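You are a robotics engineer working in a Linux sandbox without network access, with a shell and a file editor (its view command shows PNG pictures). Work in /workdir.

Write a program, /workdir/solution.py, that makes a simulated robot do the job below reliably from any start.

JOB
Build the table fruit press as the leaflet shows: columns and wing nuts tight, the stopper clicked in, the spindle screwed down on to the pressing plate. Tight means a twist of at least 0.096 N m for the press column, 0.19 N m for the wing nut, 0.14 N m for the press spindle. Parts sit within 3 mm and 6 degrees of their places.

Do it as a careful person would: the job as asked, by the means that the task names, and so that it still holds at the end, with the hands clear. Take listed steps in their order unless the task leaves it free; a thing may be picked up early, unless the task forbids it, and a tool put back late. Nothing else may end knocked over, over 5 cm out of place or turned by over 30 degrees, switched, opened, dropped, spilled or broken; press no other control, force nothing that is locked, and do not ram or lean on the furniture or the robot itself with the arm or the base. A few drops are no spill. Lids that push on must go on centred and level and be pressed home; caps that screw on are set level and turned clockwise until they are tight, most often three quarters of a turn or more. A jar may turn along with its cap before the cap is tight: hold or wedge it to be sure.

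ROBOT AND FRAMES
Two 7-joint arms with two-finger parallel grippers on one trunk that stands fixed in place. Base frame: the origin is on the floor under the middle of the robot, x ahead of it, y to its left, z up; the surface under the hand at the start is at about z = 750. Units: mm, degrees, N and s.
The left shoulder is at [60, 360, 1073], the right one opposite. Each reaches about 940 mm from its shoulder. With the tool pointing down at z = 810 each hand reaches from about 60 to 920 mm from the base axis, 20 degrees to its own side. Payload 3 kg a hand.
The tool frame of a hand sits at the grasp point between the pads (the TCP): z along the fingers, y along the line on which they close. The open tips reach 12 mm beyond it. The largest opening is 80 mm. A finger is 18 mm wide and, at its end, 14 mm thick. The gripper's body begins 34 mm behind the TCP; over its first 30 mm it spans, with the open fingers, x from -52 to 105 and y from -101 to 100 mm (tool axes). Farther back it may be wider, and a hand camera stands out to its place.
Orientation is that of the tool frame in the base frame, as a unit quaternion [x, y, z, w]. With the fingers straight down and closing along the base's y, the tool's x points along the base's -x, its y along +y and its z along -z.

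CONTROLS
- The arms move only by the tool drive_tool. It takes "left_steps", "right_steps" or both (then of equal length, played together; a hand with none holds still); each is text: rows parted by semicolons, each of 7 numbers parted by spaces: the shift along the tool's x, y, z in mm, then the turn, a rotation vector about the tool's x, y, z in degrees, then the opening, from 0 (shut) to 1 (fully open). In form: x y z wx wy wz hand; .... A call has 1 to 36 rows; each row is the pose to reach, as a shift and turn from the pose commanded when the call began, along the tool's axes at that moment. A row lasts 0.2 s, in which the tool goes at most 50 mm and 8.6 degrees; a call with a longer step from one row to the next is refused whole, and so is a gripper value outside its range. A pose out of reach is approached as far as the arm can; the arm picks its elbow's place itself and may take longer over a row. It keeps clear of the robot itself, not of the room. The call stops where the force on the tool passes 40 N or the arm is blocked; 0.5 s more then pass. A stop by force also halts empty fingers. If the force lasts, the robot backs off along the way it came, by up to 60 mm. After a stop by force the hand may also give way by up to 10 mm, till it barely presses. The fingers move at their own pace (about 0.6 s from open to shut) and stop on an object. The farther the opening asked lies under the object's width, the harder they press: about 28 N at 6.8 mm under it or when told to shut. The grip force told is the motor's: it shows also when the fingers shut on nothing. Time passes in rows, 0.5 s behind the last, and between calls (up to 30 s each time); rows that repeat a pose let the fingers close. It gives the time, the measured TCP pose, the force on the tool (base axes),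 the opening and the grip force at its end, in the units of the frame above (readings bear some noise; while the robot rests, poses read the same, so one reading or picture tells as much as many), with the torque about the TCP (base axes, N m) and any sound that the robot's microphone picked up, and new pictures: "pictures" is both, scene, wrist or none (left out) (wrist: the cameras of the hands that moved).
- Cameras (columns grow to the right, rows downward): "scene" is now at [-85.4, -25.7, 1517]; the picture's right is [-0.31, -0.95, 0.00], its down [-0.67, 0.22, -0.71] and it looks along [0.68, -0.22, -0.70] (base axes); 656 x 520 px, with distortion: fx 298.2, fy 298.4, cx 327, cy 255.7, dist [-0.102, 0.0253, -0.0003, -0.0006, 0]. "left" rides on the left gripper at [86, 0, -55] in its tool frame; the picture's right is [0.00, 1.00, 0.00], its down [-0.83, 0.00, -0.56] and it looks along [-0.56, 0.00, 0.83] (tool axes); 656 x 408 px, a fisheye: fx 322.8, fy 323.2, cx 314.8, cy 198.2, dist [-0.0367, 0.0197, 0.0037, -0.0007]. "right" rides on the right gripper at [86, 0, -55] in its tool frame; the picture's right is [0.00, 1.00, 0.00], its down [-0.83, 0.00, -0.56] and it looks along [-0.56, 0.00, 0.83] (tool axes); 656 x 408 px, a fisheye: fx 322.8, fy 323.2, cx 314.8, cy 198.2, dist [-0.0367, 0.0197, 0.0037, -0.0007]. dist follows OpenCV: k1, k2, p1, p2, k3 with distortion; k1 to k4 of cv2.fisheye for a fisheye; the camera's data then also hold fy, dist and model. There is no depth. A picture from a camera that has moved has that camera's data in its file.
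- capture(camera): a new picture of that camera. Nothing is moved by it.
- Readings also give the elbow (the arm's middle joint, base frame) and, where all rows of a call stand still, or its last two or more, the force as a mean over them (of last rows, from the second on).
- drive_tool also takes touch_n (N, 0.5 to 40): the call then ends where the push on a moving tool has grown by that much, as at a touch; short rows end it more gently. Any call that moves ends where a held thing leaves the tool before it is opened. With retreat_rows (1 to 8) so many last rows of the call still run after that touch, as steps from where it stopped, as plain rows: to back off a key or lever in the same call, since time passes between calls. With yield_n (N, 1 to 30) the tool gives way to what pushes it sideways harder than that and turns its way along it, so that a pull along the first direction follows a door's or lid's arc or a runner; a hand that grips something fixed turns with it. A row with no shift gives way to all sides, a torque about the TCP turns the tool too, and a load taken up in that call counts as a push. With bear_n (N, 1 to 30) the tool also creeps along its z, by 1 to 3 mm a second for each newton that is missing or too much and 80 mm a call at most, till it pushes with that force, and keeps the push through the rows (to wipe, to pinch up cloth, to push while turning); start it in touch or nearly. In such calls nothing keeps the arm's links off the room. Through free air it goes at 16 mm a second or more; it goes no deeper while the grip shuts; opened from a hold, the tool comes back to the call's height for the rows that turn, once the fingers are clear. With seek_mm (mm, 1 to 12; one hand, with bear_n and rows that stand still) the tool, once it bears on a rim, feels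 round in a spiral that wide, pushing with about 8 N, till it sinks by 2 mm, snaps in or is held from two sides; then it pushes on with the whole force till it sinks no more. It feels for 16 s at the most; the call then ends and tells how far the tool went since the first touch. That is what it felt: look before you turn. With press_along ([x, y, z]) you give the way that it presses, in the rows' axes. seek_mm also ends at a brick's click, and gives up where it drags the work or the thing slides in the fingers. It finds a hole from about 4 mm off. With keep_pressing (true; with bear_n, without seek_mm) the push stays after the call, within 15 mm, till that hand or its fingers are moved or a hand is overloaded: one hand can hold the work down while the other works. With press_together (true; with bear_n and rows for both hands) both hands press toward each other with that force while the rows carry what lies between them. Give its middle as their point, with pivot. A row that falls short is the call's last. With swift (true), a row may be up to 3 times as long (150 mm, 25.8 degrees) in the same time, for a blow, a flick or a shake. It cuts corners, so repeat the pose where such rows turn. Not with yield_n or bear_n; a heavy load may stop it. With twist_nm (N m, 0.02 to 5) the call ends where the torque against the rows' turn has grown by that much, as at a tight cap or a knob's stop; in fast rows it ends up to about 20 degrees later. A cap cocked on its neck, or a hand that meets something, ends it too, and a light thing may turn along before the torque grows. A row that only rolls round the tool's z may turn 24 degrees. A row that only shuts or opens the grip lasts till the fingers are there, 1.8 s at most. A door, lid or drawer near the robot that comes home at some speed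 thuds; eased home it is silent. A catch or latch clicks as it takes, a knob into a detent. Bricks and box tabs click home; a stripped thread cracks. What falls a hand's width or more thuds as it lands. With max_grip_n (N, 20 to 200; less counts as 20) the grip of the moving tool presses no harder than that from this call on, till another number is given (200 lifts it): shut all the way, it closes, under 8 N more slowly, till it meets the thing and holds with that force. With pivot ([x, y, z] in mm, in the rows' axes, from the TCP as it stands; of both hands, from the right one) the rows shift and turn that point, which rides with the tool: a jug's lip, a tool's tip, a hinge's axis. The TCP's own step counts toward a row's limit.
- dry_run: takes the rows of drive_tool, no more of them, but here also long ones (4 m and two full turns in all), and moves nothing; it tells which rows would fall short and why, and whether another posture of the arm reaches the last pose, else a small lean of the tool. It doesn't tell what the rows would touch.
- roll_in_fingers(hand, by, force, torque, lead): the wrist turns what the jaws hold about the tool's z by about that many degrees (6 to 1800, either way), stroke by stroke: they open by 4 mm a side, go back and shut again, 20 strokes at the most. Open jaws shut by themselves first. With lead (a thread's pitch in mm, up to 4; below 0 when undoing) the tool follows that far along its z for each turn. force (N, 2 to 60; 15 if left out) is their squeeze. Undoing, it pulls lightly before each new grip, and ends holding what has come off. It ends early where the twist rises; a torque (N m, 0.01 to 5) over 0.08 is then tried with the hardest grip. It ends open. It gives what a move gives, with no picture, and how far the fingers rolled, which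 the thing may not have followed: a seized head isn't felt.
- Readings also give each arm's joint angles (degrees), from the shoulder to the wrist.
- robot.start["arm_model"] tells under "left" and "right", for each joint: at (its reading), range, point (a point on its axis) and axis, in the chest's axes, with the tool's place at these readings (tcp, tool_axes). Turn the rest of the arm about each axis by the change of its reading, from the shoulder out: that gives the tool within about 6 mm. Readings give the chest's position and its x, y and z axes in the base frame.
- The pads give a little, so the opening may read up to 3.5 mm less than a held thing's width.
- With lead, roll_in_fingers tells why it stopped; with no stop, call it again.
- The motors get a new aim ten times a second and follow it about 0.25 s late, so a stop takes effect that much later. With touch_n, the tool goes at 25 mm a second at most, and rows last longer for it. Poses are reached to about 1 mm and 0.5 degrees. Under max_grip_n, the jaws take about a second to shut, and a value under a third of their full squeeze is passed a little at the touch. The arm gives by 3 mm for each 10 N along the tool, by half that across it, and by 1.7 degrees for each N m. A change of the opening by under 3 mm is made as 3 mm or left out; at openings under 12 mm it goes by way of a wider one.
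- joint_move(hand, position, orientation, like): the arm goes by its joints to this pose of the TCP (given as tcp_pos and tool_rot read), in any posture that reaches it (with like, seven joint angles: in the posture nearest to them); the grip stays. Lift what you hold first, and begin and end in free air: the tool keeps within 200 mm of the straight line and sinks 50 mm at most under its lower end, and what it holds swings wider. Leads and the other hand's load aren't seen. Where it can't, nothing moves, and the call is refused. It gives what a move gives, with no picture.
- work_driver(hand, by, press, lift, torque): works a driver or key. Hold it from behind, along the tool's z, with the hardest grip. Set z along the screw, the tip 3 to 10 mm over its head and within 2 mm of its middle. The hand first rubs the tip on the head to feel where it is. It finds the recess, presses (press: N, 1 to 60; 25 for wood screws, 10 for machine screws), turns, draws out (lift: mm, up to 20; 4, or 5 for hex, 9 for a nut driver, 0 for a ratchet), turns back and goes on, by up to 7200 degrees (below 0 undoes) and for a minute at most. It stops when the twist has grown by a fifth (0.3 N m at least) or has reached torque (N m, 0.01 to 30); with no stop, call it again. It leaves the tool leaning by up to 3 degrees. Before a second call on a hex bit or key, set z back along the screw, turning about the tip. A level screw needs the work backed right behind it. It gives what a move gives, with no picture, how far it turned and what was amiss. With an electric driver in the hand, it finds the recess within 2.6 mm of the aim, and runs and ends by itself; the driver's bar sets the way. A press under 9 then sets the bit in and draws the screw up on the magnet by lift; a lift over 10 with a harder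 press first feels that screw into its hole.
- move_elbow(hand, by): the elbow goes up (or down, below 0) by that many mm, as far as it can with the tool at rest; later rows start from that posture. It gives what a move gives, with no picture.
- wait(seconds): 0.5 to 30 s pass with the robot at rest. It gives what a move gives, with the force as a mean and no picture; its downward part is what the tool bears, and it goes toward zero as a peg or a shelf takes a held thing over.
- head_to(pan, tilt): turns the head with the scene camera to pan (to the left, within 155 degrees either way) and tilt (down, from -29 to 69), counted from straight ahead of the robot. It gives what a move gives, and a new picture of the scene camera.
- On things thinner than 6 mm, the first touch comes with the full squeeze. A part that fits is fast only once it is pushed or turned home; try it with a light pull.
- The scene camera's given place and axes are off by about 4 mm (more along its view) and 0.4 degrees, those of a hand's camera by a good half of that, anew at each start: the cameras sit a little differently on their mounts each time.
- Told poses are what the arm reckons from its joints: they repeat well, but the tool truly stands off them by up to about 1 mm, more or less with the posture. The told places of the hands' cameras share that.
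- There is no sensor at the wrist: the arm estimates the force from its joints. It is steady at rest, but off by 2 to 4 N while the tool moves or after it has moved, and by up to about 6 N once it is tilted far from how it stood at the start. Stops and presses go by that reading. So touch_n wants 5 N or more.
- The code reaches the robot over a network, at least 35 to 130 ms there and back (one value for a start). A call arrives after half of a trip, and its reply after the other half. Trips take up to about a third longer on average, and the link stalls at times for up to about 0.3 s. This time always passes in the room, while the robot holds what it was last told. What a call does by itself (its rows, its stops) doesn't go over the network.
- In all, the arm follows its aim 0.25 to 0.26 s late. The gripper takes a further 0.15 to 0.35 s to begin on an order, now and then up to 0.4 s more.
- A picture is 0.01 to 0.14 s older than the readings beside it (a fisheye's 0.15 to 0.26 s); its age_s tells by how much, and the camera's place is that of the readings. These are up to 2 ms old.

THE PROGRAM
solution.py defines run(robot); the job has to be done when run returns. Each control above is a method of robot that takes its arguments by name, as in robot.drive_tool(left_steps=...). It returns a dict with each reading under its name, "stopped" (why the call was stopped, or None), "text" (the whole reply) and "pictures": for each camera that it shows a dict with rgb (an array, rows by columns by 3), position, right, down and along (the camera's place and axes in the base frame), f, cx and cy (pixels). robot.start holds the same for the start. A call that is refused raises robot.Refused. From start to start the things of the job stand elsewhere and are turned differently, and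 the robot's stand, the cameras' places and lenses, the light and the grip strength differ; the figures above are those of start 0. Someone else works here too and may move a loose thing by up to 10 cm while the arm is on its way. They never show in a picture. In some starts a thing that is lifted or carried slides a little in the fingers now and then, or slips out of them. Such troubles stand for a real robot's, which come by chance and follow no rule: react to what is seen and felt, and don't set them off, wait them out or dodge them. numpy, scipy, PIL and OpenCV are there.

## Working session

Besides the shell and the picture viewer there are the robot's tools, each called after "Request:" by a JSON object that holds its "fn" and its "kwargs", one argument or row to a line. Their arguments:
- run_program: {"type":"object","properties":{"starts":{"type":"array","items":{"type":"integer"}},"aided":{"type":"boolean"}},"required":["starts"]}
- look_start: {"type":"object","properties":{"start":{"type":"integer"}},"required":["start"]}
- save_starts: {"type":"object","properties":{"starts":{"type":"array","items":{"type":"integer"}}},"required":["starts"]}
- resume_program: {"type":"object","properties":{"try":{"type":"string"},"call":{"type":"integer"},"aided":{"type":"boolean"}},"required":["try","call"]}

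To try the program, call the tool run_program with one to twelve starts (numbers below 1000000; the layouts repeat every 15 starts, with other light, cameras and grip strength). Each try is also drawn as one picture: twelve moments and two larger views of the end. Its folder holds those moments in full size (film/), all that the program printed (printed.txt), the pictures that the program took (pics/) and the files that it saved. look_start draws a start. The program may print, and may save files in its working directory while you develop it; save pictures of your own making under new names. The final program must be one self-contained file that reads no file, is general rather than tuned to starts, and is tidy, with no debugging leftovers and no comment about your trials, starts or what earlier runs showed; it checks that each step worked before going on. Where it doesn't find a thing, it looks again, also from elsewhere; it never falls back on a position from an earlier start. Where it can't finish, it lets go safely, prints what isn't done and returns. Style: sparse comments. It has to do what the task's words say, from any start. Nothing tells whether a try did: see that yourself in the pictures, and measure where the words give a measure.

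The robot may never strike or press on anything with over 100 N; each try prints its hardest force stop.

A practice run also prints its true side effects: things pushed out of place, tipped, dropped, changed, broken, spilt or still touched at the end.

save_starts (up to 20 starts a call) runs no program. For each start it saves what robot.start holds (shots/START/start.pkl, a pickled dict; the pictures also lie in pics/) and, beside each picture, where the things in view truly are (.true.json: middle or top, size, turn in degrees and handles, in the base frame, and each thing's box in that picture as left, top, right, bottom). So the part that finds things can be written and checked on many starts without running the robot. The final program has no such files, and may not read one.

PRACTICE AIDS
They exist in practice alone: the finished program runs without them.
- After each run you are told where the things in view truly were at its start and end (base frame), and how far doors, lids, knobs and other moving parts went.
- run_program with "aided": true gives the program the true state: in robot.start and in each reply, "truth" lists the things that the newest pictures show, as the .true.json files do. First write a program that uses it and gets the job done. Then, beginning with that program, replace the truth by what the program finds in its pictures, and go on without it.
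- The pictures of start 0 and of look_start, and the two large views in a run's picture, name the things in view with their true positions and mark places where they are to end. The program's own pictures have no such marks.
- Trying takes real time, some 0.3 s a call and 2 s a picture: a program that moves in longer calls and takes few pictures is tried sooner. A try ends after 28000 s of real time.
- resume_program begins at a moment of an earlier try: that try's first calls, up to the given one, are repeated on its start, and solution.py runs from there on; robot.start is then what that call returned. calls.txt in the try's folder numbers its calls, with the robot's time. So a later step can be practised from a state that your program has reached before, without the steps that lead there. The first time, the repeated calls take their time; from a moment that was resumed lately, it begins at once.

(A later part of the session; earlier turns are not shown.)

```bash
cd /workdir; ls runs/011_start15; grep -n -i "col" runs/011_start*/printed.txt | cut -c1-220 | head -50; sed -n 1,93p dev/expC_body.py | grep -n -A22 "def column"
```

```text
calls.txt
film
film.png
pics
printed.txt
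solution.py
runs/011_start105/printed.txt:2:{'stopped': None, 'text': 'right hand would fall short: row 3 (row 3: the arm is stretched; short by 111.0 mm and 0.0 degrees; no clear posture reaches the last pose from here)', 'right ha
runs/011_start105/printed.txt:3:{'stopped': None, 'text': 'every row is in reach', 'every row is in reach': '', 'truth': [{'name': 'basket slat', 'centre': [552.0, 162.0, 808.0], 'size': [9.0, 23.0, 85.0], 'yaw': 0.0, 't
runs/011_start105/printed.txt:4:{'stopped': None, 'text': 'right hand would fall short: row 2 (row 2: the arm is stretched; short by 45.0 mm and 7.0 degrees; no clear posture reaches the last pose from here)', 'right han
runs/011_start105/printed.txt:5:col touch 60 13.9 [ 630.6 -314.6  898.9] yaw 199.6 gap 15.1 34.2 F [-0.5 -0.3 -4.8] Tz -0.09 ["stopped in row 6 (right hand): the force on the tool changed by as much as was asked; the com
runs/011_start105/printed.txt:12:col touch 725 120.2 [ 630.4 -104.6  900.1] yaw 218.8 gap 15.1 34.0 F [ 0.9  1.  -1.8] Tz 0.01 ["stopped in row 5 (right hand): the force on the tool changed by as much as was asked; the c
runs/011_start105/printed.txt:55:    press column [629.0, -315.0, 862.0] 7.0 0 [798.0, 925.0]
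runs/011_start105/printed.txt:56:    press column [629.0, -105.0, 862.0] 26.0 0 [798.0, 925.0]
runs/011_start120/printed.txt:2:{'stopped': None, 'text': 'right hand would fall short: row 2 (row 2: the arm is stretched; short by 107.0 mm and 0.0 degrees; no clear posture reaches the last pose from here)', 'right ha
runs/011_start120/printed.txt:3:{'stopped': None, 'text': 'every row is in reach', 'every row is in reach': '', 'truth': [{'name': 'basket slat', 'centre': [552.0, 162.0, 808.0], 'size': [9.0, 23.0, 85.0], 'yaw': 0.0, 't
runs/011_start120/printed.txt:4:{'stopped': None, 'text': 'right hand would fall short: row 2 (row 2: the arm is stretched; short by 44.0 mm and 8.0 degrees; no clear posture reaches the last pose from here)', 'right han
runs/011_start120/printed.txt:5:col touch 53 12.1 [ 630.4 -314.8  899.4] yaw 199.2 gap 15.2 30.1 F [ 0.   0.4 -2.4] Tz 0.2 ["stopped in row 5 (right hand): the force on the tool changed by as much as was asked; the comma
runs/011_start120/printed.txt:12:col touch 466 87.6 [ 629.4 -104.9  898.6] yaw 219.2 gap 15.2 29.6 F [ 0.7  1.1 -2.1] Tz 0.09 ["stopped in row 6 (right hand): the force on the tool changed by as much as was asked; the co
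runs/011_start120/printed.txt:53:    press column [630.0, -315.0, 862.0] 7.0 0 [798.0, 925.0]
runs/011_start120/printed.txt:54:    press column [630.0, -105.0, 862.0] 27.0 0 [798.0, 925.0]
runs/011_start135/printed.txt:2:{'stopped': None, 'text': 'right hand would fall short: row 2 (row 2: the arm is stretched; short by 111.0 mm and 0.0 degrees; no clear posture reaches the last pose from here)', 'right ha
runs/011_start135/printed.txt:3:{'stopped': None, 'text': 'every row is in reach', 'every row is in reach': '', 'truth': [{'name': 'basket slat', 'centre': [552.0, 162.0, 808.0], 'size': [9.0, 23.0, 85.0], 'yaw': 0.0, 't
runs/011_start135/printed.txt:4:{'stopped': None, 'text': 'right hand would fall short: row 2 (row 2: the arm is stretched; short by 46.0 mm and 9.0 degrees; no clear posture reaches the last pose from here)', 'right han
runs/011_start135/printed.txt:5:col touch 52 12.1 [ 630.  -315.4  899. ] yaw 199.7 gap 15.2 41.0 F [ 2.  -0.4 -0.3] Tz 0.11 ["stopped in row 6 (right hand): the force on the tool changed by as much as was asked; the comm
runs/011_start135/printed.txt:12:col touch 498 90.9 [ 630.  -105.5  898.4] yaw 219.0 gap 15.2 40.9 F [ 0.2 -1.   2. ] Tz -0.16 ["stopped in row 6 (right hand): the force on the tool changed by as much as was asked; the c
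runs/011_start135/printed.txt:54:    press column [630.0, -315.0, 862.0] 8.0 0 [798.0, 925.0]
runs/011_start135/printed.txt:55:    press column [630.0, -105.0, 862.0] 27.0 0 [798.0, 925.0]
runs/011_start15/printed.txt:2:{'stopped': None, 'text': 'right hand would fall short: row 2 (row 2: the arm is stretched; short by 123.0 mm and 0.0 degrees; no clear posture reaches the last pose from here)', 'right han
runs/011_start15/printed.txt:3:{'stopped': None, 'text': 'every row is in reach', 'every row is in reach': '', 'truth': [{'name': 'basket slat', 'centre': [552.0, 162.0, 808.0], 'size': [9.0, 23.0, 85.0], 'yaw': 0.0, 'ti
runs/011_start15/printed.txt:4:{'stopped': None, 'text': 'right hand would fall short: row 2 (row 2: the arm is stretched; short by 53.0 mm and 10.0 degrees; no clear posture reaches the last pose from here)', 'right han
runs/011_start15/printed.txt:5:col touch 65 14.9 [ 630.1 -314.9  899.3] yaw 199.6 gap 15.1 39.5 F [ 0.5 -1.7 -1.6] Tz -0.13 ["stopped in row 5 (right hand): the force on the tool changed by as much as was asked; the comm
runs/011_start15/printed.txt:12:col touch 617 108.2 [ 629.8 -104.6  900.5] yaw 219.0 gap 15.1 40.2 F [ 1.1 -0.8  0.8] Tz -0.1 ["stopped in row 5 (right hand): the force on the tool changed by as much as was asked; the co
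runs/011_start15/printed.txt:56:    press column [630.0, -315.0, 862.0] 7.0 0 [798.0, 925.0]
runs/011_start15/printed.txt:57:    press column [630.0, -105.0, 862.0] 26.0 0 [798.0, 925.0]
runs/011_start150/printed.txt:2:{'stopped': None, 'text': 'right hand would fall short: row 2 (row 2: the arm is stretched; short by 108.0 mm and 0.0 degrees; no clear posture reaches the last pose from here)', 'right ha
runs/011_start150/printed.txt:3:{'stopped': None, 'text': 'every row is in reach', 'every row is in reach': '', 'truth': [{'name': 'basket slat', 'centre': [552.0, 162.0, 808.0], 'size': [9.0, 23.0, 85.0], 'yaw': 0.0, 't
runs/011_start150/printed.txt:4:{'stopped': None, 'text': 'right hand would fall short: row 2 (row 2: the arm is stretched; short by 45.0 mm and 7.0 degrees; no clear posture reaches the last pose from here)', 'right han
runs/011_start150/printed.txt:5:col touch 59 14.3 [ 630.1 -314.8  899.2] yaw 199.6 gap 15.0 42.5 F [-1.1  0.4 -2.1] Tz 0.1 ["stopped in row 6 (right hand): the force on the tool changed by as much as was asked; the comma
runs/011_start150/printed.txt:12:col touch 611 111.3 [ 629.2 -104.7  898.9] yaw 218.6 gap 15.0 43.3 F [ 0.5  0.4 -3.5] Tz 0.12 ["stopped in row 6 (right hand): the force on the tool changed by as much as was asked; the c
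runs/011_start150/printed.txt:55:    press column [629.0, -315.0, 862.0] 8.0 0 [798.0, 925.0]
runs/011_start150/printed.txt:56:    press column [629.0, -105.0, 862.0] 27.0 0 [798.0, 925.0]
runs/011_start30/printed.txt:2:{'stopped': None, 'text': 'right hand would fall short: row 2 (row 2: the arm is stretched; short by 109.0 mm and 0.0 degrees; no clear posture reaches the last pose from here)', 'right han
runs/011_start30/printed.txt:3:{'stopped': None, 'text': 'every row is in reach', 'every row is in reach': '', 'truth': [{'name': 'basket slat', 'centre': [552.0, 162.0, 808.0], 'size': [9.0, 23.0, 85.0], 'yaw': 0.0, 'ti
runs/011_start30/printed.txt:4:{'stopped': None, 'text': 'right hand would fall short: row 2 (row 2: the arm is stretched; short by 45.0 mm and 8.0 degrees; no clear posture reaches the last pose from here)', 'right hand
runs/011_start30/printed.txt:5:col touch 55 14.1 [ 629.7 -315.1  899.1] yaw 199.5 gap 15.2 35.2 F [-0.4  0.3 -3.1] Tz 0.11 ["stopped in row 5 (right hand): the force on the tool changed by as much as was asked; the comma
runs/011_start30/printed.txt:12:col touch 446 88.4 [ 630.2 -105.4  899.2] yaw 219.2 gap 15.2 34.9 F [ 0.2 -0.3  0.3] Tz -0.06 ["stopped in row 6 (right hand): the force on the tool changed by as much as was asked; the co
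runs/011_start30/printed.txt:55:    press column [629.0, -315.0, 862.0] 8.0 0 [798.0, 925.0]
runs/011_start30/printed.txt:56:    press column [629.0, -105.0, 862.0] 27.0 0 [798.0, 925.0]
runs/011_start45/printed.txt:2:{'stopped': None, 'text': 'right hand would fall short: row 2 (row 2: the arm is stretched; short by 112.0 mm and 0.0 degrees; no clear posture reaches the last pose from here)', 'right han
runs/011_start45/printed.txt:3:{'stopped': None, 'text': 'every row is in reach', 'every row is in reach': '', 'truth': [{'name': 'basket slat', 'centre': [552.0, 162.0, 808.0], 'size': [9.0, 23.0, 85.0], 'yaw': 0.0, 'ti
runs/011_start45/printed.txt:4:{'stopped': None, 'text': 'right hand would fall short: row 2 (row 2: the arm is stretched; short by 46.0 mm and 8.0 degrees; no clear posture reaches the last pose from here)', 'right hand
runs/011_start45/printed.txt:5:col touch 50 11.7 [ 630.4 -315.   899.2] yaw 199.6 gap 15.1 36.6 F [-0.1 -0.1  1. ] Tz 0.03 ["stopped in row 5 (right hand): the force on the tool changed by as much as was asked; the comma
runs/011_start45/printed.txt:12:col touch 477 94.4 [ 629.7 -104.9  898. ] yaw 219.2 gap 15.1 35.9 F [-0.4  1.  -2.1] Tz 0.12 ["stopped in row 6 (right hand): the force on the tool changed by as much as was asked; the com
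runs/011_start45/printed.txt:56:    press column [629.0, -315.0, 862.0] 7.0 0 [798.0, 925.0]
runs/011_start45/printed.txt:57:    press column [629.0, -105.0, 862.0] 27.0 0 [798.0, 925.0]
runs/011_start60/printed.txt:2:{'stopped': None, 'text': 'right hand would fall short: row 2 (row 2: the arm is stretched; short by 109.0 mm and 0.0 degrees; no clear posture reaches the last pose from here)', 'right han
16:def column(R,col,st,V):
17-    hop(R,upright([*col,875],100),960,opening=36); R.move(upright([*col,859],100),step=20,degrees=8)
18-    R.fingers(0,pictures='wrist',max_grip_n=200)
19-    top=R.azimuth(np.array([*st,0]))+195
20-    g=upright([*st,914],top); hop(R,g,925); R.settle(g,[0,0,60]); R.feel(-24*Z,pictures='wrist'); show(R,'col touch')
21-    if R.pose[2,3]>904: R.bear(8,seek_mm=3); show(R,'seek')
22-    n=3 if V%2 else 5
23-    for k in range(n):
24-        R.roll(300,opening=0,wait=3*(k>0),**({'max_grip_n':20} if V%4==0 else {})); show(R,'tw')
25-        R.fingers(25); R.roll(-300); R.shift(-Z*(1 if k<3 else 0),rest=0) if k<3 else 0
26-    R.fingers(25,max_grip_n=200)
27-    R.tighten(500,.2,1.25); show(R,'tight')
28-    if V==3:
29-        for tq in (.4,.7): R.tighten(40,tq,1.25); show(R,'hard')
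30-def slats(R,V):
31-    slots=[(x,y) for y in (-22,24,70,116,162) for x in (552,608)]
32-    for k,(sx,sy) in enumerate(slots):
33-      try:
34-        th=[0,36,-36,72,-72,108,-108,144,-144,180][k]
35-        yaw={0:90,36:-54,-36:54,72:-18,-72:18,108:18,-108:-18,144:54,-144:-54,180:90}[th]
36-        yaw={36:126,-36:54,144:54,-144:126}.get(th,yaw)
37-        hop(R,upright([sx,sy,848],90),975,opening=22); R.settle(upright([sx,sy,848],90),within=.5)
38-        R.fingers(0,pictures='wrist'); show(R,'slat grip')
```

```bash
cd /workdir; cut -c1-190 runs/013_start4/log.txt | sed -n 143,260p
```

```text
  96  210.0 < confirm True 
  96  210.0 real 2120
  96  210.0 > mount bar
  96  210.0 > plan bar
  97  210.0   .dry right every row is in reach
  97  210.0 LEG right c0.3  [ 780.4 -210.   787.6] L0 Y90 -> seat[ 631.  -210.1  910.6] L0 Y90 grip[ 0.  0. 16.] w30.0 short0
  97  210.0 > pick bar
  98  214.6   .r travel/go n10 [ 780.4 -209.3  823.1] L0 Y90 g42.2 F [-0. -2. -1.] T0.03 q [-1, 1, -79]   
  99  214.6   .capture right
  99  214.6 EV20 fit:pick BAR 0.00 [ 781.1 -209.   771.5] t1.2 y-0 d[ 0.7  1.1 -0.1] r[ 0.9 -0.8 -0.2] | est-true [ 0.9  0.9 -0.5] tilt 0
  99  214.6 agreement 0.47
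 100  216.2   .r transfer/pick n1 [ 780.4 -209.   811.5] L1 Y90 g42.2 F [-1. -1.  1.] T0.16 q [-1, 2, -79]   
 101  218.1   .r pick/feel n6 [ 780.9 -209.4  787.3] L1 Y90 g42.2 F [ 0. -1.  0.] T0.27 q [-1, 2, -79]   
 102  219.7   .r pick/fingers n2 [ 780.9 -209.4  787.4] L1 Y90 g30.1 F [ 0. -1.  0.] T0.36 q [-1, 2, -79]   
 103  221.5   .r transfer/pick n2 [ 780.7 -209.6  810.9] L1 Y90 g30.1 F [-0.  0. -4.] T0.05 q [-1, 1, -79]   
 103  221.5 > put
 104  224.9   .r travel/go n13 [ 631.3 -210.5  950.2] L0 Y90 g30.1 F [-0. -0. -2.] T0.13 q [1, 0, -75]   
 105  224.9   .capture right
 105  224.9 EV21 fit:see_load BASE 0.00 [ 630.9 -210.7  761.6] t0.0 y0 d[-0.1 -0.6 -0. ] r[-0.  -0.   0.1] 
 105  224.9 EV22 see_load BAR 0.24 [ 631.4 -210.4  934.1] t0.2 y1 d[ 0.1 -0.1 -0.2] r[-0.2  0.   0.5] | est-true [ 0.4  0.6 -0.9] tilt 1
 105  224.9 > enter
 106  226.6   .r put/enter n1 [ 630.5 -210.3  943.8] L0 Y90 g30.1 F [ 1.  0. -2.] T0.04 q [1, 0, -75]   
 107  227.5   .r enter/settle n1 [ 630.8 -210.5  943.9] L0 Y90 g30.1 F [ 1.  0. -2.] T0.05 q [1, 0, -75]   
 108  228.5   .r enter/settle n1 [ 631.6 -211.7  944. ] L0 Y90 g30.1 F [-1. -0. -3.] T0.06 q [1, 0, -75]   
 109  229.5   .r enter/settle n1 [ 630.4 -210.3  943.4] L0 Y90 g30.1 F [ 0. -1. -3.] T-0.01 q [1, 0, -75]   
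 110  232.3   .r enter/feel n9 [ 630.6 -210.4  911.2] L1 Y90 g29.9 F [-2. -0. -2.] T0.15 q [1, 0, -75] stopped in row 9 (right hand): the force on the tool changed by as much as was asked; t
 110  232.3 < enter True left 0.5
 111  234.4   .r let_go/fingers n2 [ 630.7 -210.3  911.2] L0 Y90 g41.9 F [-2.  0.  0.] T0.17 q [1, 0, -75]   
 112  235.9   .r let_go/back_off n4 [ 630.5 -211.2  946. ] L0 Y90 g41.9 F [ 0. -0.  0.] T0.12 q [1, 0, -75]   
 112  235.9 > confirm bar
 113  235.9   .capture right
 113  235.9 EV23 inspect BAR 0.40 [ 631.2 -210.4  893.9] t1.2 y0 d[ 0.3  0.3 -0.7] r[-0.8  0.8  0.1] | est-true [ 0.3  0.7 -2.1] tilt 0
 113  235.9 < confirm True 
 113  235.9 real 2250
 113  235.9 > mount nut
 113  235.9 > find nut
 114  239.7   .r travel/go n12 [ 518.4 -539.8  882.1] L0 Y45 g79.8 F [-1. -0.  2.] T0.14 q [-15, 4, -70]   
 115  239.7   .capture right
 116  242.5   .r travel/go n8 [ 524.3 -498.1  882.4] L0 Y-60 g79.8 F [-1. -1.  0.] T0.18 q [-23, 6, 39]   
 117  242.5   .capture right
 117  242.5 EV24 find NUT 0.38 [ 537.6 -521.1  761.7] t0.0 y165  
 117  242.5 > plan nut
 118  242.5   .dry right every row is in reach
 118  242.5 LEG right c4.5 R [ 537.6 -521.1  778.2] L0 Y75 -> spot[ 508.6 -490.3  778.3] L0 Y-30 grip[ 0.   0.  16.5] w38.4 short0
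 118  242.5 > pick nut
 119  269.9   .r travel/go n12 [ 537.6 -521.   813.7] L0 Y75 g49.9 F [-0.  0.  1.] T0.16 q [-9, 8, -99]   
 120  269.9   .capture right
 120  269.9 EV25 fit:pick NUT 0.00 [ 537.6 -520.9  761.3] t0.1 y165 d[ 0.1  0.2 -0.4] r[ 0.   0.1 -0.2] 
 120  269.9 agreement 0.29
 121  271.3   .r transfer/pick n1 [ 537.5 -521.2  802.2] L0 Y75 g49.9 F [-1. -1.  1.] T0.04 q [-8, 8, -99]   
 122  273.3   .r pick/feel n6 [ 537.7 -520.7  777.9] L0 Y75 g49.9 F [-1.  0.  2.] T0.09 q [-7, 9, -100]   
 123  275.3   .r pick/fingers n2 [ 537.6 -520.8  777.5] L0 Y75 g38.6 F [-0. -1.  1.] T0.08 q [-7, 9, -100]   
 124  276.5   .r transfer/pick n2 [ 537.3 -520.5  800.7] L0 Y75 g38.6 F [-1. -3. -0.] T-0.06 q [-8, 8, -99]   
 124  276.5 > put
 125  280.1   .r travel/go n14 [ 508.7 -490.1  787.7] L0 Y-30 g38.6 F [-0. -1.  1.] T0.04 q [-25, 30, -8]   
 126  280.1   .capture right
 126  280.1 EV26 see_load NUT 0.18 [ 508.9 -489.9  771.8] t0.2 y60 d[0.4 0.1 0.2] r[0.1 0.1 0. ] 
 126  280.1 > enter
 127  282.1   .r put/enter n1 [ 507.7 -490.3  780.3] L0 Y-30 g38.6 F [-0. -2.  1.] T0.34 q [-23, 31, -8]   
 128  283.0   .r enter/settle n1 [ 508.1 -490.2  780.7] L0 Y-30 g38.6 F [-0. -2.  1.] T0.31 q [-23, 31, -8]   
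 129  284.0   .r enter/settle n1 [ 508.9 -490.4  780.3] L0 Y-30 g38.6 F [ 0. -2.  0.] T0.32 q [-23, 31, -8]   
 130  284.9   .r enter/settle n1 [ 508.4 -490.9  781.1] L0 Y-30 g38.6 F [-0. -2. -0.] T0.07 q [-23, 31, -8]   
 131  286.3   .r enter/feel n3 [ 508.1 -490.8  777.3] L0 Y-30 g38.6 F [-1. -1.  2.] T0.33 q [-23, 31, -9] stopped in row 3 (right hand): the force on the tool changed by as much as was asked
 131  286.3 < enter True left -0.4
 132  287.6   .r let_go/fingers n2 [ 508.2 -490.8  777.2] L0 Y-30 g50.6 F [-1. -1.  2.] T0.33 q [-23, 31, -9]   
 133  289.1   .r let_go/back_off n4 [ 507.9 -490.8  812.2] L0 Y-30 g50.6 F [ 1. -1.  0.] T-0.20 q [-29, 25, -4]   
 133  289.1 > find nut
 134  291.0   .r travel/go n5 [ 485.3 -477.   881.9] L0 Y-30 g79.5 F [-0. -2. -0.] T0.11 q [-40, 4, 11]   
 135  291.0   .capture right
 136  293.7   .r travel/go n8 [ 500.9 -516.5  882.2] L0 Y75 g79.5 F [-1.  0. -0.] T0.04 q [-30, 6, -99]   
 137  293.7   .capture right
 137  293.7 EV27 find NUT 0.36 [ 508.5 -491.1  761.7] t0.0 y59  
 137  293.7 > plan nut
 138  293.7   .dry right every row is in reach
 138  293.7 LEG right c0.1  [ 508.5 -491.1  775.4] L0 Y59 -> seat[ 630.2 -105.7  933. ] L0 Y60 grip[ 0.   0.  13.7] w16.1 short0
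 138  293.7 > pick nut
 139  297.4   .r travel/go n6 [ 508.  -491.1  810.1] L0 Y59 g27.8 F [ 0. -1.  1.] T0.18 q [-25, 22, -91]   
 140  297.4   .capture right
 140  297.4 EV28 fit:pick NUT 0.00 [ 508.2 -490.8  761.7] t0.4 y61 d[-0.3  0.3 -0. ] r[ 0.2 -0.3  1.6] 
 140  297.4 agreement 0.45
 141  298.8   .r transfer/pick n1 [ 507.6 -491.2  799.4] L0 Y60 g27.8 F [-0. -1.  1.] T0.22 q [-23, 24, -93]   
 142  300.7   .r pick/feel n6 [ 508.9 -490.9  775.6] L0 Y61 g27.8 F [-0.  0.  1.] T0.21 q [-18, 27, -97]   
 143  301.7   .r pick/settle n1 [ 507.8 -490.9  775.5] L0 Y61 g27.8 F [ 1. -1.  1.] T0.12 q [-18, 27, -97]   
 144  303.2   .r pick/fingers n2 [ 507.8 -490.9  775.5] L0 Y61 g16.0 F [ 1. -1.  1.] T0.11 q [-18, 27, -97]   
 145  304.4   .r transfer/pick n2 [ 508.  -490.4  799.5] L0 Y61 g16.0 F [ 0. -0. -0.] T0.06 q [-22, 24, -94]   
 145  304.4 > put
 146  308.8   .r travel/go n18 [ 630.5 -106.1  948. ] L0 Y60 g16.0 F [ 0. -1.  0.] T0.22 q [-15, 6, -40]   
 147  308.8   .capture right
 147  308.8 EV29 fit:see_load BASE 0.00 [ 631.1 -210.5  761.6] t0.0 y0 d[ 0.3  0.2 -0. ] r[-0.  -0.  -0.2] 
 147  308.8 EV30 see_load NUT 0.13 [ 625.1 -115.1  929.2] t25.1 y60 d[-5.5 -9.1 -5. ] r[-21.7  12.4  -0. ] 
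 148  311.3   .r transfer/put n6 [ 632.4 -104.1  956.1] L25 Y60 g16.0 F [ 1. -1.  1.] T0.29 q [-4, 36, -66]   
 149  311.3   .capture right
 149  311.3 EV31 fit:see_load BASE 0.00 [ 631.3 -210.7  761.6] t0.0 y0 d[ 0.2 -0.2  0. ] r[-0.   0.   0.1] 
 149  311.3 EV32 see_load NUT 0.15 [ 631.4 -106.1  927.6] t14.0 y60 d[-0.1 -0.9 -7. ] r[-12.3   7.   -0. ] 
 150  314.4   .r transfer/put n4 [ 628.6 -109.7  962.6] L39 Y60 g16.0 F [ 0. -1.  1.] T0.11 q [4, 67, -96]   
 151  314.4   .capture right
 151  314.4 EV33 fit:see_load BASE 0.00 [ 631.3 -211.1  761.6] t0.0 y0 d[ 0.  -0.4  0. ] r[-0.   0.  -0.1] 
 151  314.4 EV34 see_load NUT 0.19 [ 631.2 -105.8  934.4] t0.2 y60 d[ 0.2 -0.2  0. ] r[-0.1  0.  -0. ] 
 151  314.4 > enter
 152  315.9   .r put/enter n1 [ 628.6 -109.8  955.8] L39 Y60 g16.0 F [ 1. -0.  2.] T0.27 q [5, 68, -97]   
 153  317.2   .r enter/feel n3 [ 628.7 -109.6  942.8] L39 Y60 g16.0 F [2. 1. 3.] T0.36 q [5, 70, -100]   
 153  317.2 < enter True left -4.7
 153  317.2 > screw nut
 154  318.8   .r screw/fingers n2 [ 628.7 -109.5  943. ] L39 Y60 g45.0 F [2. 1. 3.] T0.35 q [5, 70, -100]  thud 
 155  320.6   .r transfer/screw n5 [ 631.2 -105.8  932.5] L0 Y60 g45.0 F [-0. -0.  2.] T-0.02 q [-14, 7, -41]   
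 156  324.2   .r transfer/screw n7 [ 631.2 -105.3  932.6] L0 Y-21 g6.2 F [1. 1. 1.] T0.15 q [-27, 14, 35]   
 157  325.8   .r screw/fingers n2 [ 631.2 -105.8  932.5] L0 Y-21 g45.3 F [-0. -3.  2.] T0.12 q [-27, 14, 35]   
 158  328.1   .r transfer/screw n8 [ 631.1 -105.3  933.6] L0 Y159 g45.3 F [-0. -1.  2.] T0.11 q [0, 0, -135]   
 159  332.7   .r transfer/screw n11 [ 631.1 -105.4  933.4] L0 Y-21 g6.2 F [0. 2. 3.] T0.09 q [-27, 15, 35]   
 160  334.6   .r screw/fingers n2 [ 631.1 -105.4  933.4] L0 Y-21 g45.3 F [-1. -1.  0.] T0.08 q [-27, 15, 35]   
 161  337.0   .r transfer/screw n8 [ 631.2 -105.9  931.9] L0 Y159 g45.3 F [-0.  0.  1.] T0.07 q [1, -1, -134]   
 162  342.2   .r transfer/screw n11 [ 631.1 -105.5  932.1] L0 Y-20 g6.4 F [1. 1. 0.] T-0.12 q [-26, 14, 34] stopped in row 11 (right hand): the torque grew by the amount asked; the commanded
 162  342.2 PRINT time cap
```

```bash
cd /workdir; cat dev/dl.py; ls runs/013_start4/pics | tail -n 30; sed -n 5,12p runs/011_start105/printed.txt | cut -c1-200; sed -n 5,18p runs/011_start120/printed.txt | cut -c1-160
```

```text
import sys; sys.path.insert(0,'/workdir/dev')
from sol import *
import sol
import camlib, glob, json, time
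from camlib import sheet
np.set_printoptions(suppress=True,precision=2,linewidth=200)
def V(f,corr=None,gap=79.9):
    if not f.startswith('/'): 
        r,n=f.split(':'); f=glob.glob('/workdir/runs/%s/pics/%s_*.png'%(r,n))[0]
    d=camlib.load(f)
    if corr is None: corr=nudge(np.array(camlib.CAL0['left' if 'left' in f else 'right']))
    v=View(d,corr,gap); v.f=f; return v
def draw(v,things,at=None,r=60,size=400,occl=True,gamma=.8,others=[]):
    if at is None: s=size/408; o=np.zeros(2); W,H=int(656*s),size
    else:
        rp=r*323/norm(at-v.eye); s=size/2/rp; o=v.project(np.array(at,float))-rp; W=H=size
    im=cv2.warpAffine(v.rgb,np.float32([[s,0,-o[0]*s],[0,s,-o[1]*s]]),(W,H),flags=cv2.INTER_CUBIC)
    im=np.ascontiguousarray((255*np.clip(im/255,0,1)**gamma).astype(np.uint8))
    for t in things:
        b=v.blockers([x for x in things+others if x is not t],t.middle,t.shape.radius) if occl else None
        P,T,L=v.outline(t.shape,t.pose,b)
        for p,q in zip(v.project(P-T*.35),v.project(P+T*.35)):
            cv2.line(im,tuple(((p-o)*s*16).astype(int)),tuple(((q-o)*s*16).astype(int)),(0,255,255),1,cv2.LINE_AA,4)
    return im
C0=frame((630,-210,762))
095_right.json
095_right.png
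120_right.json
120_right.png
123_right.json
123_right.png
130_right.json
130_right.png
139_right.json
139_right.png
141_right.json
141_right.png
143_right.json
143_right.png
147_right.json
147_right.png
154_right.json
154_right.png
163_right.json
163_right.png
165_right.json
165_right.png
169_right.json
169_right.png
176_right.json
176_right.png
179_right.json
179_right.png
181_right.json
181_right.png
col touch 60 13.9 [ 630.6 -314.6  898.9] yaw 199.6 gap 15.1 34.2 F [-0.5 -0.3 -4.8] Tz -0.09 ["stopped in row 6 (right hand): the force on the tool changed by as much as was asked; the commanded pose 
tw 92 17.1 [ 630.6 -314.4  898.1] yaw -100.6 gap 15.1 33.9 F [-3.3  4.2 -2.9] Tz -0.15 []
tw 145 26.5 [ 630.6 -314.2  896.7] yaw -100.9 gap 15.1 34.6 F [-1.3  2.4  0.9] Tz -0.1 []
tw 198 37.1 [ 630.7 -314.4  896. ] yaw -100.6 gap 15.1 34.2 F [ 0.7 -0.2  0.8] Tz -0.21 []
tw 245 47.2 [ 630.3 -315.2  896.4] yaw -100.3 gap 15.1 34.2 F [-2.7 -2.7 -2.2] Tz -0.01 []
tw 285 55.9 [ 630.2 -315.2  896.1] yaw -100.2 gap 15.1 33.9 F [ 1.1  0.6 -0.9] Tz 0.14 []
tight 666 110.6 [ 630.2 -314.9  896.2] yaw 20.0 gap 25.2 0.1 F [-1.  -0.9  0.7] Tz -0.08 ['fingers rolled: 416.0', 'strokes: 6', 'stopped: the twist at the wrist rose to the torque asked for']
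col touch 725 120.2 [ 630.4 -104.6  900.1] yaw 218.8 gap 15.1 34.0 F [ 0.9  1.  -1.8] Tz 0.01 ["stopped in row 5 (right hand): the force on the tool changed by as much as was asked; the commanded pose
col touch 53 12.1 [ 630.4 -314.8  899.4] yaw 199.2 gap 15.2 30.1 F [ 0.   0.4 -2.4] Tz 0.2 ["stopped in row 5 (right hand): the force on the tool changed by as 
tw 84 15.2 [ 630.3 -314.2  898.4] yaw -100.9 gap 15.2 29.8 F [-3.5  2.2 -6.1] Tz -0.04 []
tw 139 25.1 [ 629.9 -314.6  897.6] yaw -100.7 gap 15.2 29.7 F [-4.1  0.9 -1. ] Tz -0.06 []
tw 193 35.0 [ 630.1 -314.6  896.7] yaw -100.3 gap 15.2 30.3 F [ 1.1 -0.1 -3.3] Tz -0.1 []
tight 329 65.8 [ 629.9 -315.2  895.9] yaw 79.1 gap 25.4 0.1 F [ 0.4  0.7 -0.8] Tz -0.1 ['fingers rolled: 162.0', 'strokes: 4', 'stopped: the twist at the wrist 
hard 363 72.4 [ 629.6 -315.2  895.9] yaw 39.2 gap 25.7 0.1 F [-0.6  0.9 -2. ] Tz -0.17 ['fingers rolled: 40.0', 'strokes: 1']
hard 400 78.5 [ 630.  -315.1  895.9] yaw -0.9 gap 25.7 0.0 F [ 0.4  0.3 -1.3] Tz -0.06 ['fingers rolled: 40.0', 'strokes: 1']
col touch 466 87.6 [ 629.4 -104.9  898.6] yaw 219.2 gap 15.2 29.6 F [ 0.7  1.1 -2.1] Tz 0.09 ["stopped in row 6 (right hand): the force on the tool changed by a
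tw 506 90.9 [ 629.8 -104.7  897.7] yaw -81.0 gap 15.2 29.8 F [ 1.5  0.6 -5.3] Tz 0.07 []
tw 581 100.3 [ 629.6 -105.3  896.9] yaw -81.0 gap 15.2 29.9 F [ 2.3  1.2 -1.3] Tz 0.03 []
tw 679 109.5 [ 629.7 -105.3  895.3] yaw -81.0 gap 15.2 29.9 F [ 2.8  0.5 -0.8] Tz -0.01 []
tight 841 140.0 [ 629.6 -105.   895.2] yaw 65.3 gap 25.4 0.0 F [ 0.6  0.6 -2. ] Tz -0.06 ['fingers rolled: 213.0', 'strokes: 4', 'stopped: the twist at the wris
hard 873 146.1 [ 629.9 -104.8  895.2] yaw 25.4 gap 25.7 0.0 F [-1.3  0.6 -0.7] Tz -0.07 ['fingers rolled: 40.0', 'strokes: 1']
hard 906 152.1 [ 629.8 -105.   895.2] yaw -14.3 gap 25.4 0.1 F [-0.7  0.5 -1. ] Tz -0.1 ['fingers rolled: 40.0', 'strokes: 1']
```

```bash
cd /workdir; grep -h -A14 "nut touch" runs/011_start1[02]*/printed.txt | cut -c1-170 | head -50; sed -n 55,93p dev/expC_body.py
```

```text
nut touch 2402 429.1 [ 629.5 -315.2  937.7] yaw 135.2 gap 15.8 33.8 F [-1.   1.1  0.1] Tz -0.02 ["stopped in row 4 (right hand): the force on the tool changed by as much 
seek 2448 435.2 [ 629.2 -315.3  937.6] yaw 134.8 gap 15.8 33.9 F [1.3 2.1 0.8] Tz -0.1 ['the right tool went since the first touch: [-0.4, -0.1, -0.1]', 'stopped in row 4
tw 2468 437.4 [ 628.8 -314.8  937. ] yaw -44.7 gap 15.8 34.1 F [ 2.   4.1 -3. ] Tz -0.07 []
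tw 2513 445.8 [ 628.6 -314.7  936. ] yaw -45.5 gap 15.8 34.4 F [-2.4  2.8  0.2] Tz 0.12 []
tw 2557 454.2 [ 628.8 -315.3  935.6] yaw -45.3 gap 15.8 33.8 F [ 0.2  1.8 -1.5] Tz 0.05 []
tw 2603 463.3 [ 628.6 -315.   934.9] yaw -45.0 gap 15.8 33.9 F [1.2 1.4 1.3] Tz -0.15 []
tw 2644 471.6 [ 628.5 -315.   935.1] yaw -45.5 gap 15.6 34.6 F [ 1.6  1.4 -0.3] Tz -0.08 []
tw 2686 479.8 [ 628.6 -315.   934.4] yaw -45.5 gap 15.6 34.0 F [ 1.3  3.5 -0.6] Tz -0.01 []
tw 2735 489.0 [ 628.6 -315.   933.4] yaw -45.1 gap 15.8 33.9 F [ 1.   2.4 -2. ] Tz -0.08 []
tw 2778 498.6 [ 628.6 -315.2  933.2] yaw -45.3 gap 15.6 33.7 F [ 1.4  4.2 -0.1] Tz -0.28 []
tw 2822 507.0 [ 628.7 -314.9  932.5] yaw -45.4 gap 15.6 33.6 F [-2.8  2.7  1.3] Tz -0.06 []
tw 2877 517.0 [ 628.9 -315.2  931.5] yaw -45.3 gap 15.8 34.4 F [0.3 0.3 0.1] Tz -0.01 []
tw 2922 526.0 [ 628.8 -315.   930.8] yaw -45.3 gap 15.6 34.0 F [-1.2  3.6  0.3] Tz 0.02 []
tw 2968 534.2 [ 628.9 -315.   930.5] yaw -45.0 gap 15.6 33.7 F [ 0.1  0.4 -1.4] Tz -0.14 []
tw 3003 541.2 [ 629.1 -315.9  930.8] yaw 90.2 gap 14.9 33.9 F [-0.4 -0.3  1.7] Tz -0.06 ['stopped in row 7 (right hand): the torque grew by the amount asked; the commande
--
nut touch 1813 337.6 [ 630.4 -315.1  933.2] yaw 134.7 gap 16.1 29.6 F [-0.5 -0.2 -0.4] Tz 0.11 ["stopped in row 6 (right hand): the force on the tool changed by as much a
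tw 1829 339.8 [ 629.8 -314.6  932.7] yaw -44.6 gap 16.1 30.8 F [-4.8  2.5 -1. ] Tz 0.01 []
tw 1866 348.9 [ 630.3 -314.8  931.8] yaw -45.0 gap 16.1 30.4 F [-3.   0.1  0.6] Tz -0.07 []
tw 1906 357.1 [ 630.  -314.8  932. ] yaw -45.2 gap 16.1 30.5 F [-1.1 -0.1  0. ] Tz -0.07 []
tw 1941 364.5 [ 630.3 -315.2  930.4] yaw -45.2 gap 16.1 29.5 F [-1.6 -1.5  0.8] Tz -0.1 []
tw 1988 372.7 [ 630.1 -314.8  930. ] yaw -45.0 gap 16.1 30.3 F [-3.1  1.1 -2.4] Tz -0.09 []
tw 2043 382.4 [ 629.9 -314.8  929.3] yaw -45.2 gap 16.1 30.1 F [ 1.   0.5 -2.9] Tz 0.02 []
tw 2090 391.4 [ 630.  -314.6  929. ] yaw -45.3 gap 16.1 30.0 F [-1.7  0.4 -0.1] Tz -0.23 []
tw 2135 399.8 [ 629.8 -314.5  927.9] yaw -45.2 gap 16.1 29.9 F [-3.4  1.2  0.1] Tz -0.05 []
tw 2186 408.7 [ 630.  -315.1  927.2] yaw -45.0 gap 16.1 29.7 F [ 0.4 -0.3 -2.3] Tz 0.08 []
tw 2238 418.5 [ 630.1 -315.   927.1] yaw -45.3 gap 16.1 29.5 F [-0.1 -0.3  0.3] Tz -0.04 []
tw 2289 427.6 [ 630.  -315.   926.9] yaw -45.3 gap 16.1 29.7 F [-0.6  0.7 -0.3] Tz -0.13 []
tw 2344 436.6 [ 630.6 -315.2  926.5] yaw -45.0 gap 15.8 29.3 F [-0.9 -1.2  0.9] Tz -0.04 []
tw 2378 443.0 [ 629.9 -314.7  925.7] yaw 113.0 gap 15.2 30.2 F [-1.1 -0.3  0.7] Tz 0.07 ['stopped in row 6 (right hand): the torque grew by the amount asked; the commande
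slow 2398 445.1 [ 629.8 -314.7  925.7] yaw 108.6 gap 15.2 29.8 F [-0.5 -0.4  0.4] Tz 0.25 []
def nut(R,V):
    g=upright([706,-578,775.5],90); hop(R,g,990,opening=32); R.settle(g); R.fingers(0,pictures='wrist'); show(R,'nut')
    g=upright(C+[0,-105,944],135); hop(R,g,960); R.settle(g); R.robot.capture(camera='right'); R.feel(-22*Z,step=3,pictures='wrist'); show(R,'nut touch')
    if R.pose[2,3]>936: R.bear(8,seek_mm=3); show(R,'seek')
    R.aim=upright([*R.aim[:2,3],R.aim[2,3]],135)@np.eye(4) if 0 else R.aim
    for k in range(14):
        ok=R.roll(180,opening=0,wait=3*(k>0),twist_nm=.35 if V%2 else .5,rate=15 if k>4 else 23); show(R,'tw')
        if not ok: break
        R.fingers(45); R.roll(-180); R.shift(-.62*Z,rest=0,**({'pictures':'wrist'} if k%2 else {}))
    R.robot.wait(seconds=.5); R.robot.capture(camera='right')
    for k in range(3 if V<2 else 10): R.roll(5,rate=2.5,wait=0); show(R,'slow')
    R.robot.capture(camera='right'); R.fingers(45); R.shift(40*Z,pictures='wrist')
def spindle(R,V):
    s=heading(-42); p=np.array([491.8,-548.4,777.5])+s*24; g=frame(p,turn(Z,138)@turn(Y,47)@DOWN)
    hop(R,g@frame(-50*Z),1000,opening=24); R.move(g,step=20,degrees=8); R.settle(g); R.fingers(0,pictures='wrist'); show(R,'spindle')
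    g=frame([607,-515.7,840],turn(Y,-45)@DOWN); hop(R,g,900); R.settle(g,[30,0,30]); R.feel(-32*Z,pictures='wrist'); show(R,'holder')
    if R.pose[2,3]>828: R.bear(8,seek_mm=4); show(R,'seek')
    R.fingers(30); R.move(R.aim@frame(-50*Z),pictures='wrist')
    g=upright([615,-515.7,838],90); hop(R,g,900,opening=32); R.settle(g); R.fingers(0,pictures='wrist'); show(R,'regrip')
    g=upright(C+996*Z,140); hop(R,g,1010); R.settle(g,[0,0,75]); R.robot.capture(camera='right'); R.feel(-30*Z,pictures='wrist'); show(R,'sp touch')
    if R.pose[2,3]>982: R.bear(8,seek_mm=3); show(R,'seek')
    for k in range(12):
        ok=R.roll(180,sink=2 if k<6 else 1,opening=0,wait=3*(k>0),twist_nm=.35 if V%2 else .5,rate=15 if k>3 else 23); show(R,'tw')
        if not ok: break
        R.fingers(32); a=R.aim; b=a@frame(rot=turn(Z,-180))
        R.move(moved(a,20*Z),moved(a,22*Z),moved(b,22*Z),b,degrees=23,pictures='wrist')
    for k in range(3 if V<2 else 10): R.roll(5,rate=2.5); show(R,'slow')
    R.fingers(32); R.shift(40*Z,pictures='wrist')
def run(robot):
    L,R=Arm(robot,'left'),Arm(robot,'right')
    V=int(robot.start['pictures']['scene']['f']*10)%4; print('V',V)
    L.move(upright([450,450,1100],0))
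    for g in (upright([950,-200,800],0),upright([630,-210,900],-130),frame([880,-160,790],turn(Z,90)@DOWN)):
        ps=R.steps(R.aim,[g],300,80); print(robot.dry_run(**R.rows(ps,[80]*len(ps))))
    for f,a in ((column,([615,-400],[630,-315])),(column,([680,-400],[630,-105])),(slats,()),(plate,()),(bar,()),(nut,()),(spindle,())):
        try: f(R,*a,V)
        except Dropped: show(R,'DROP'); robot.capture(camera='right'); R.fingers(40)
        except robot.Refused as e: print('REFUSED',e); R.fingers(40)
    print('\n'*60)
```

```bash
cd /workdir; for f in runs/011_start*/printed.txt; do echo $f; grep -B1 -h "^slow" $f | awk '{for(i=1;i<=NF;i++){if($i=="yaw")y=$(i+1); if($i=="gap"){g=$(i+1); n=$(i+2)}; if($i=="Tz")t=$(i+1)}; printf "%s:Y%s g%s T%s | ", $1,y,g,t} END{print n}' | cut -c1-700; done
```

```text
runs/011_start105/printed.txt
tw:Y90.2 g14.9 T-0.06 | slow:Y85.9 g15.4 T0.54 | slow:Y81.1 g15.6 T0.8 | slow:Y76.2 g15.8 T0.68 | slow:Y71.4 g15.8 T0.65 | slow:Y66.5 g16.1 T0.93 | slow:Y62.0 g16.3 T0.82 | slow:Y57.0 g16.6 T1.04 | slow:Y52.2 g17.3 T1.3 | slow:Y47.4 g18.7 T1.37 | slow:Y42.5 g19.4 T1.32 | --:Y42.5 g19.4 T1.32 | tw:Y121.4 g19.9 T0.78 | slow:Y117.6 g21.6 T1.18 | slow:Y112.8 g24.5 T1.42 | slow:Y108.6 g27.1 T1.74 | slow:Y104.5 g30.2 T2.36 | slow:Y100.4 g34.1 T2.88 | slow:Y96.6 g37.9 T3.56 | slow:Y93.2 g41.0 T4.66 | slow:Y89.6 g46.3 T5.72 | slow:Y85.6 g51.8 T8.99 | slow:Y84.3 g53.5 T12.02 | 33.9
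runs/011_start120/printed.txt
tw:Y113.0 g15.2 T0.07 | slow:Y108.6 g15.2 T0.25 | slow:Y103.8 g15.8 T0.25 | slow:Y98.9 g15.8 T0.28 | slow:Y93.7 g16.1 T0.49 | slow:Y89.2 g16.1 T0.62 | slow:Y84.5 g16.1 T0.71 | slow:Y79.6 g16.4 T0.65 | slow:Y74.6 g16.4 T0.88 | slow:Y69.9 g16.4 T1.1 | slow:Y65.1 g16.7 T1.28 | --:Y65.1 g16.7 T1.28 | tw:Y127.0 g19.5 T0.33 | slow:Y123.2 g20.5 T1.1 | slow:Y118.7 g23.2 T1.36 | slow:Y114.1 g26.0 T1.63 | slow:Y109.7 g29.1 T1.97 | slow:Y105.7 g32.5 T2.48 | slow:Y101.4 g36.3 T2.97 | slow:Y97.9 g40.0 T3.91 | slow:Y95.3 g43.1 T5.03 | slow:Y91.0 g48.7 T7.28 | slow:Y88.1 g52.4 T11.95 | 30.5
runs/011_start135/printed.txt
tw:Y100.0 g15.2 T-0.04 | slow:Y95.3 g15.1 T0.34 | slow:Y90.5 g15.2 T0.46 | slow:Y86.0 g15.7 T0.66 | slow:Y81.2 g15.8 T0.62 | slow:Y76.2 g15.8 T0.8 | slow:Y71.6 g16.0 T1.04 | slow:Y66.7 g16.1 T0.95 | slow:Y62.1 g16.2 T0.91 | slow:Y57.2 g16.3 T1.43 | slow:Y52.5 g16.4 T1.3 | --:Y52.5 g16.4 T1.3 | tw:Y134.6 g19.0 T0.01 | slow:Y130.1 g19.0 T0.48 | slow:Y125.1 g19.3 T0.48 | slow:Y121.4 g19.9 T1.35 | slow:Y117.5 g21.8 T1.76 | slow:Y112.8 g24.5 T2.12 | slow:Y108.7 g27.4 T2.68 | slow:Y104.7 g30.2 T2.98 | slow:Y100.8 g33.2 T3.9 | slow:Y97.5 g36.0 T4.86 | slow:Y93.9 g40.1 T5.76 | 41.1
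runs/011_start15/printed.txt
tw:Y101.8 g15.7 T0.78 | slow:Y98.2 g16.5 T1.51 | slow:Y94.0 g18.6 T1.71 | slow:Y89.6 g21.2 T2.02 | --:Y89.6 g21.2 T2.02 | tw:Y-39.8 g0.0 T-0.09 | slow:Y135.3 g31.9 T-0.03 | slow:Y130.5 g31.9 T0.14 | slow:Y125.7 g31.9 T0.18 | 0.0
runs/011_start150/printed.txt
tw:Y86.7 g15.0 T0.04 | slow:Y82.6 g15.0 T0.36 | slow:Y77.7 g15.3 T0.32 | slow:Y72.8 g15.6 T0.49 | slow:Y67.8 g15.9 T0.57 | slow:Y62.9 g15.9 T0.75 | slow:Y58.2 g15.9 T0.79 | slow:Y53.3 g16.2 T0.73 | slow:Y48.5 g16.2 T0.9 | slow:Y44.0 g16.2 T1.0 | slow:Y39.2 g16.5 T1.4 | --:Y39.2 g16.5 T1.4 | tw:Y-39.9 g19.5 T0.3 | slow:Y-43.4 g19.5 T0.75 | slow:Y-48.8 g19.8 T0.68 | slow:Y-53.8 g19.8 T0.68 | slow:Y-57.6 g20.4 T1.26 | slow:Y-61.5 g22.2 T1.88 | slow:Y-65.9 g24.6 T2.11 | slow:Y-70.2 g27.6 T2.58 | slow:Y-74.2 g30.3 T3.26 | slow:Y-77.7 g33.3 T4.08 | slow:Y-81.2 g36.3 T4.8 | 42.9
runs/011_start30/printed.txt
tw:Y88.5 g15.4 T-0.06 | slow:Y84.8 g15.8 T0.63 | slow:Y79.7 g15.9 T0.8 | slow:Y75.1 g16.1 T0.77 | --:Y75.1 g16.1 T0.77 | tw:Y126.0 g19.7 T0.77 | slow:Y122.3 g20.9 T1.46 | slow:Y117.6 g23.5 T1.65 | slow:Y113.1 g26.3 T2.15 | 34.3
runs/011_start45/printed.txt
tw:Y89.6 g15.3 T-0.09 | slow:Y85.5 g15.9 T0.41 | slow:Y80.7 g16.1 T0.54 | slow:Y75.9 g16.1 T0.68 | slow:Y71.1 g16.1 T0.66 | slow:Y66.4 g16.4 T0.72 | slow:Y61.7 g16.4 T0.97 | slow:Y56.8 g16.6 T0.98 | slow:Y52.1 g16.6 T1.12 | slow:Y47.1 g17.4 T1.35 | slow:Y42.1 g19.2 T1.45 | --:Y42.1 g19.2 T1.45 | tw:Y127.6 g19.5 T0.52 | slow:Y123.6 g20.5 T1.38 | slow:Y118.8 g23.1 T1.5 | slow:Y114.5 g25.7 T1.72 | slow:Y110.1 g29.1 T2.16 | slow:Y106.0 g32.5 T2.68 | slow:Y102.3 g35.9 T3.38 | slow:Y98.6 g39.5 T4.12 | slow:Y95.4 g43.2 T5.35 | slow:Y91.3 g49.4 T7.41 | slow:Y88.2 g53.8 T11.86 | 36.5
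runs/011_start60/printed.txt
tw:Y100.6 g15.2 T0.3 | slow:Y95.3 g15.7 T0.4 | slow:Y91.1 g16.2 T0.59 | slow:Y86.4 g16.2 T0.69 | slow:Y81.6 g16.3 T0.86 | slow:Y76.7 g16.3 T0.88 | slow:Y72.0 g16.5 T1.16 | slow:Y67.2 g16.6 T1.16 | slow:Y62.3 g16.6 T1.28 | slow:Y57.4 g18.9 T1.25 | slow:Y52.7 g19.7 T1.4 | --:Y52.7 g19.7 T1.4 | tw:Y127.4 g19.5 T0.53 | slow:Y123.5 g20.6 T1.2 | slow:Y118.9 g23.2 T1.4 | slow:Y114.4 g26.1 T1.72 | slow:Y110.1 g29.1 T2.11 | slow:Y106.1 g32.5 T2.73 | slow:Y101.8 g36.3 T3.19 | slow:Y98.4 g40.2 T4.02 | slow:Y95.4 g43.7 T5.15 | slow:Y91.3 g49.6 T7.25 | slow:Y88.4 g53.3 T11.9 | 32.1
runs/011_start75/printed.txt
tw:Y85.4 g15.1 T0.2 | slow:Y80.5 g15.4 T0.32 | slow:Y76.2 g15.8 T0.65 | slow:Y71.6 g16.0 T0.73 | --:Y71.6 g16.0 T0.73 | tw:Y134.4 g19.0 T0.15 | slow:Y129.9 g19.1 T0.31 | slow:Y125.4 g19.4 T0.72 | slow:Y122.0 g20.5 T1.61 | 41.6
runs/011_start90/printed.txt
tw:Y92.6 g15.3 T-0.03 | slow:Y88.9 g15.6 T0.45 | slow:Y84.0 g16.0 T0.62 | slow:Y79.3 g16.0 T0.81 | --:Y79.3 g16.0 T0.81 | tw:Y125.0 g19.7 T0.53 | slow:Y121.2 g20.4 T1.34 | slow:Y116.8 g22.8 T1.6 | slow:Y112.6 g25.5 T2.04 | 35.0
```

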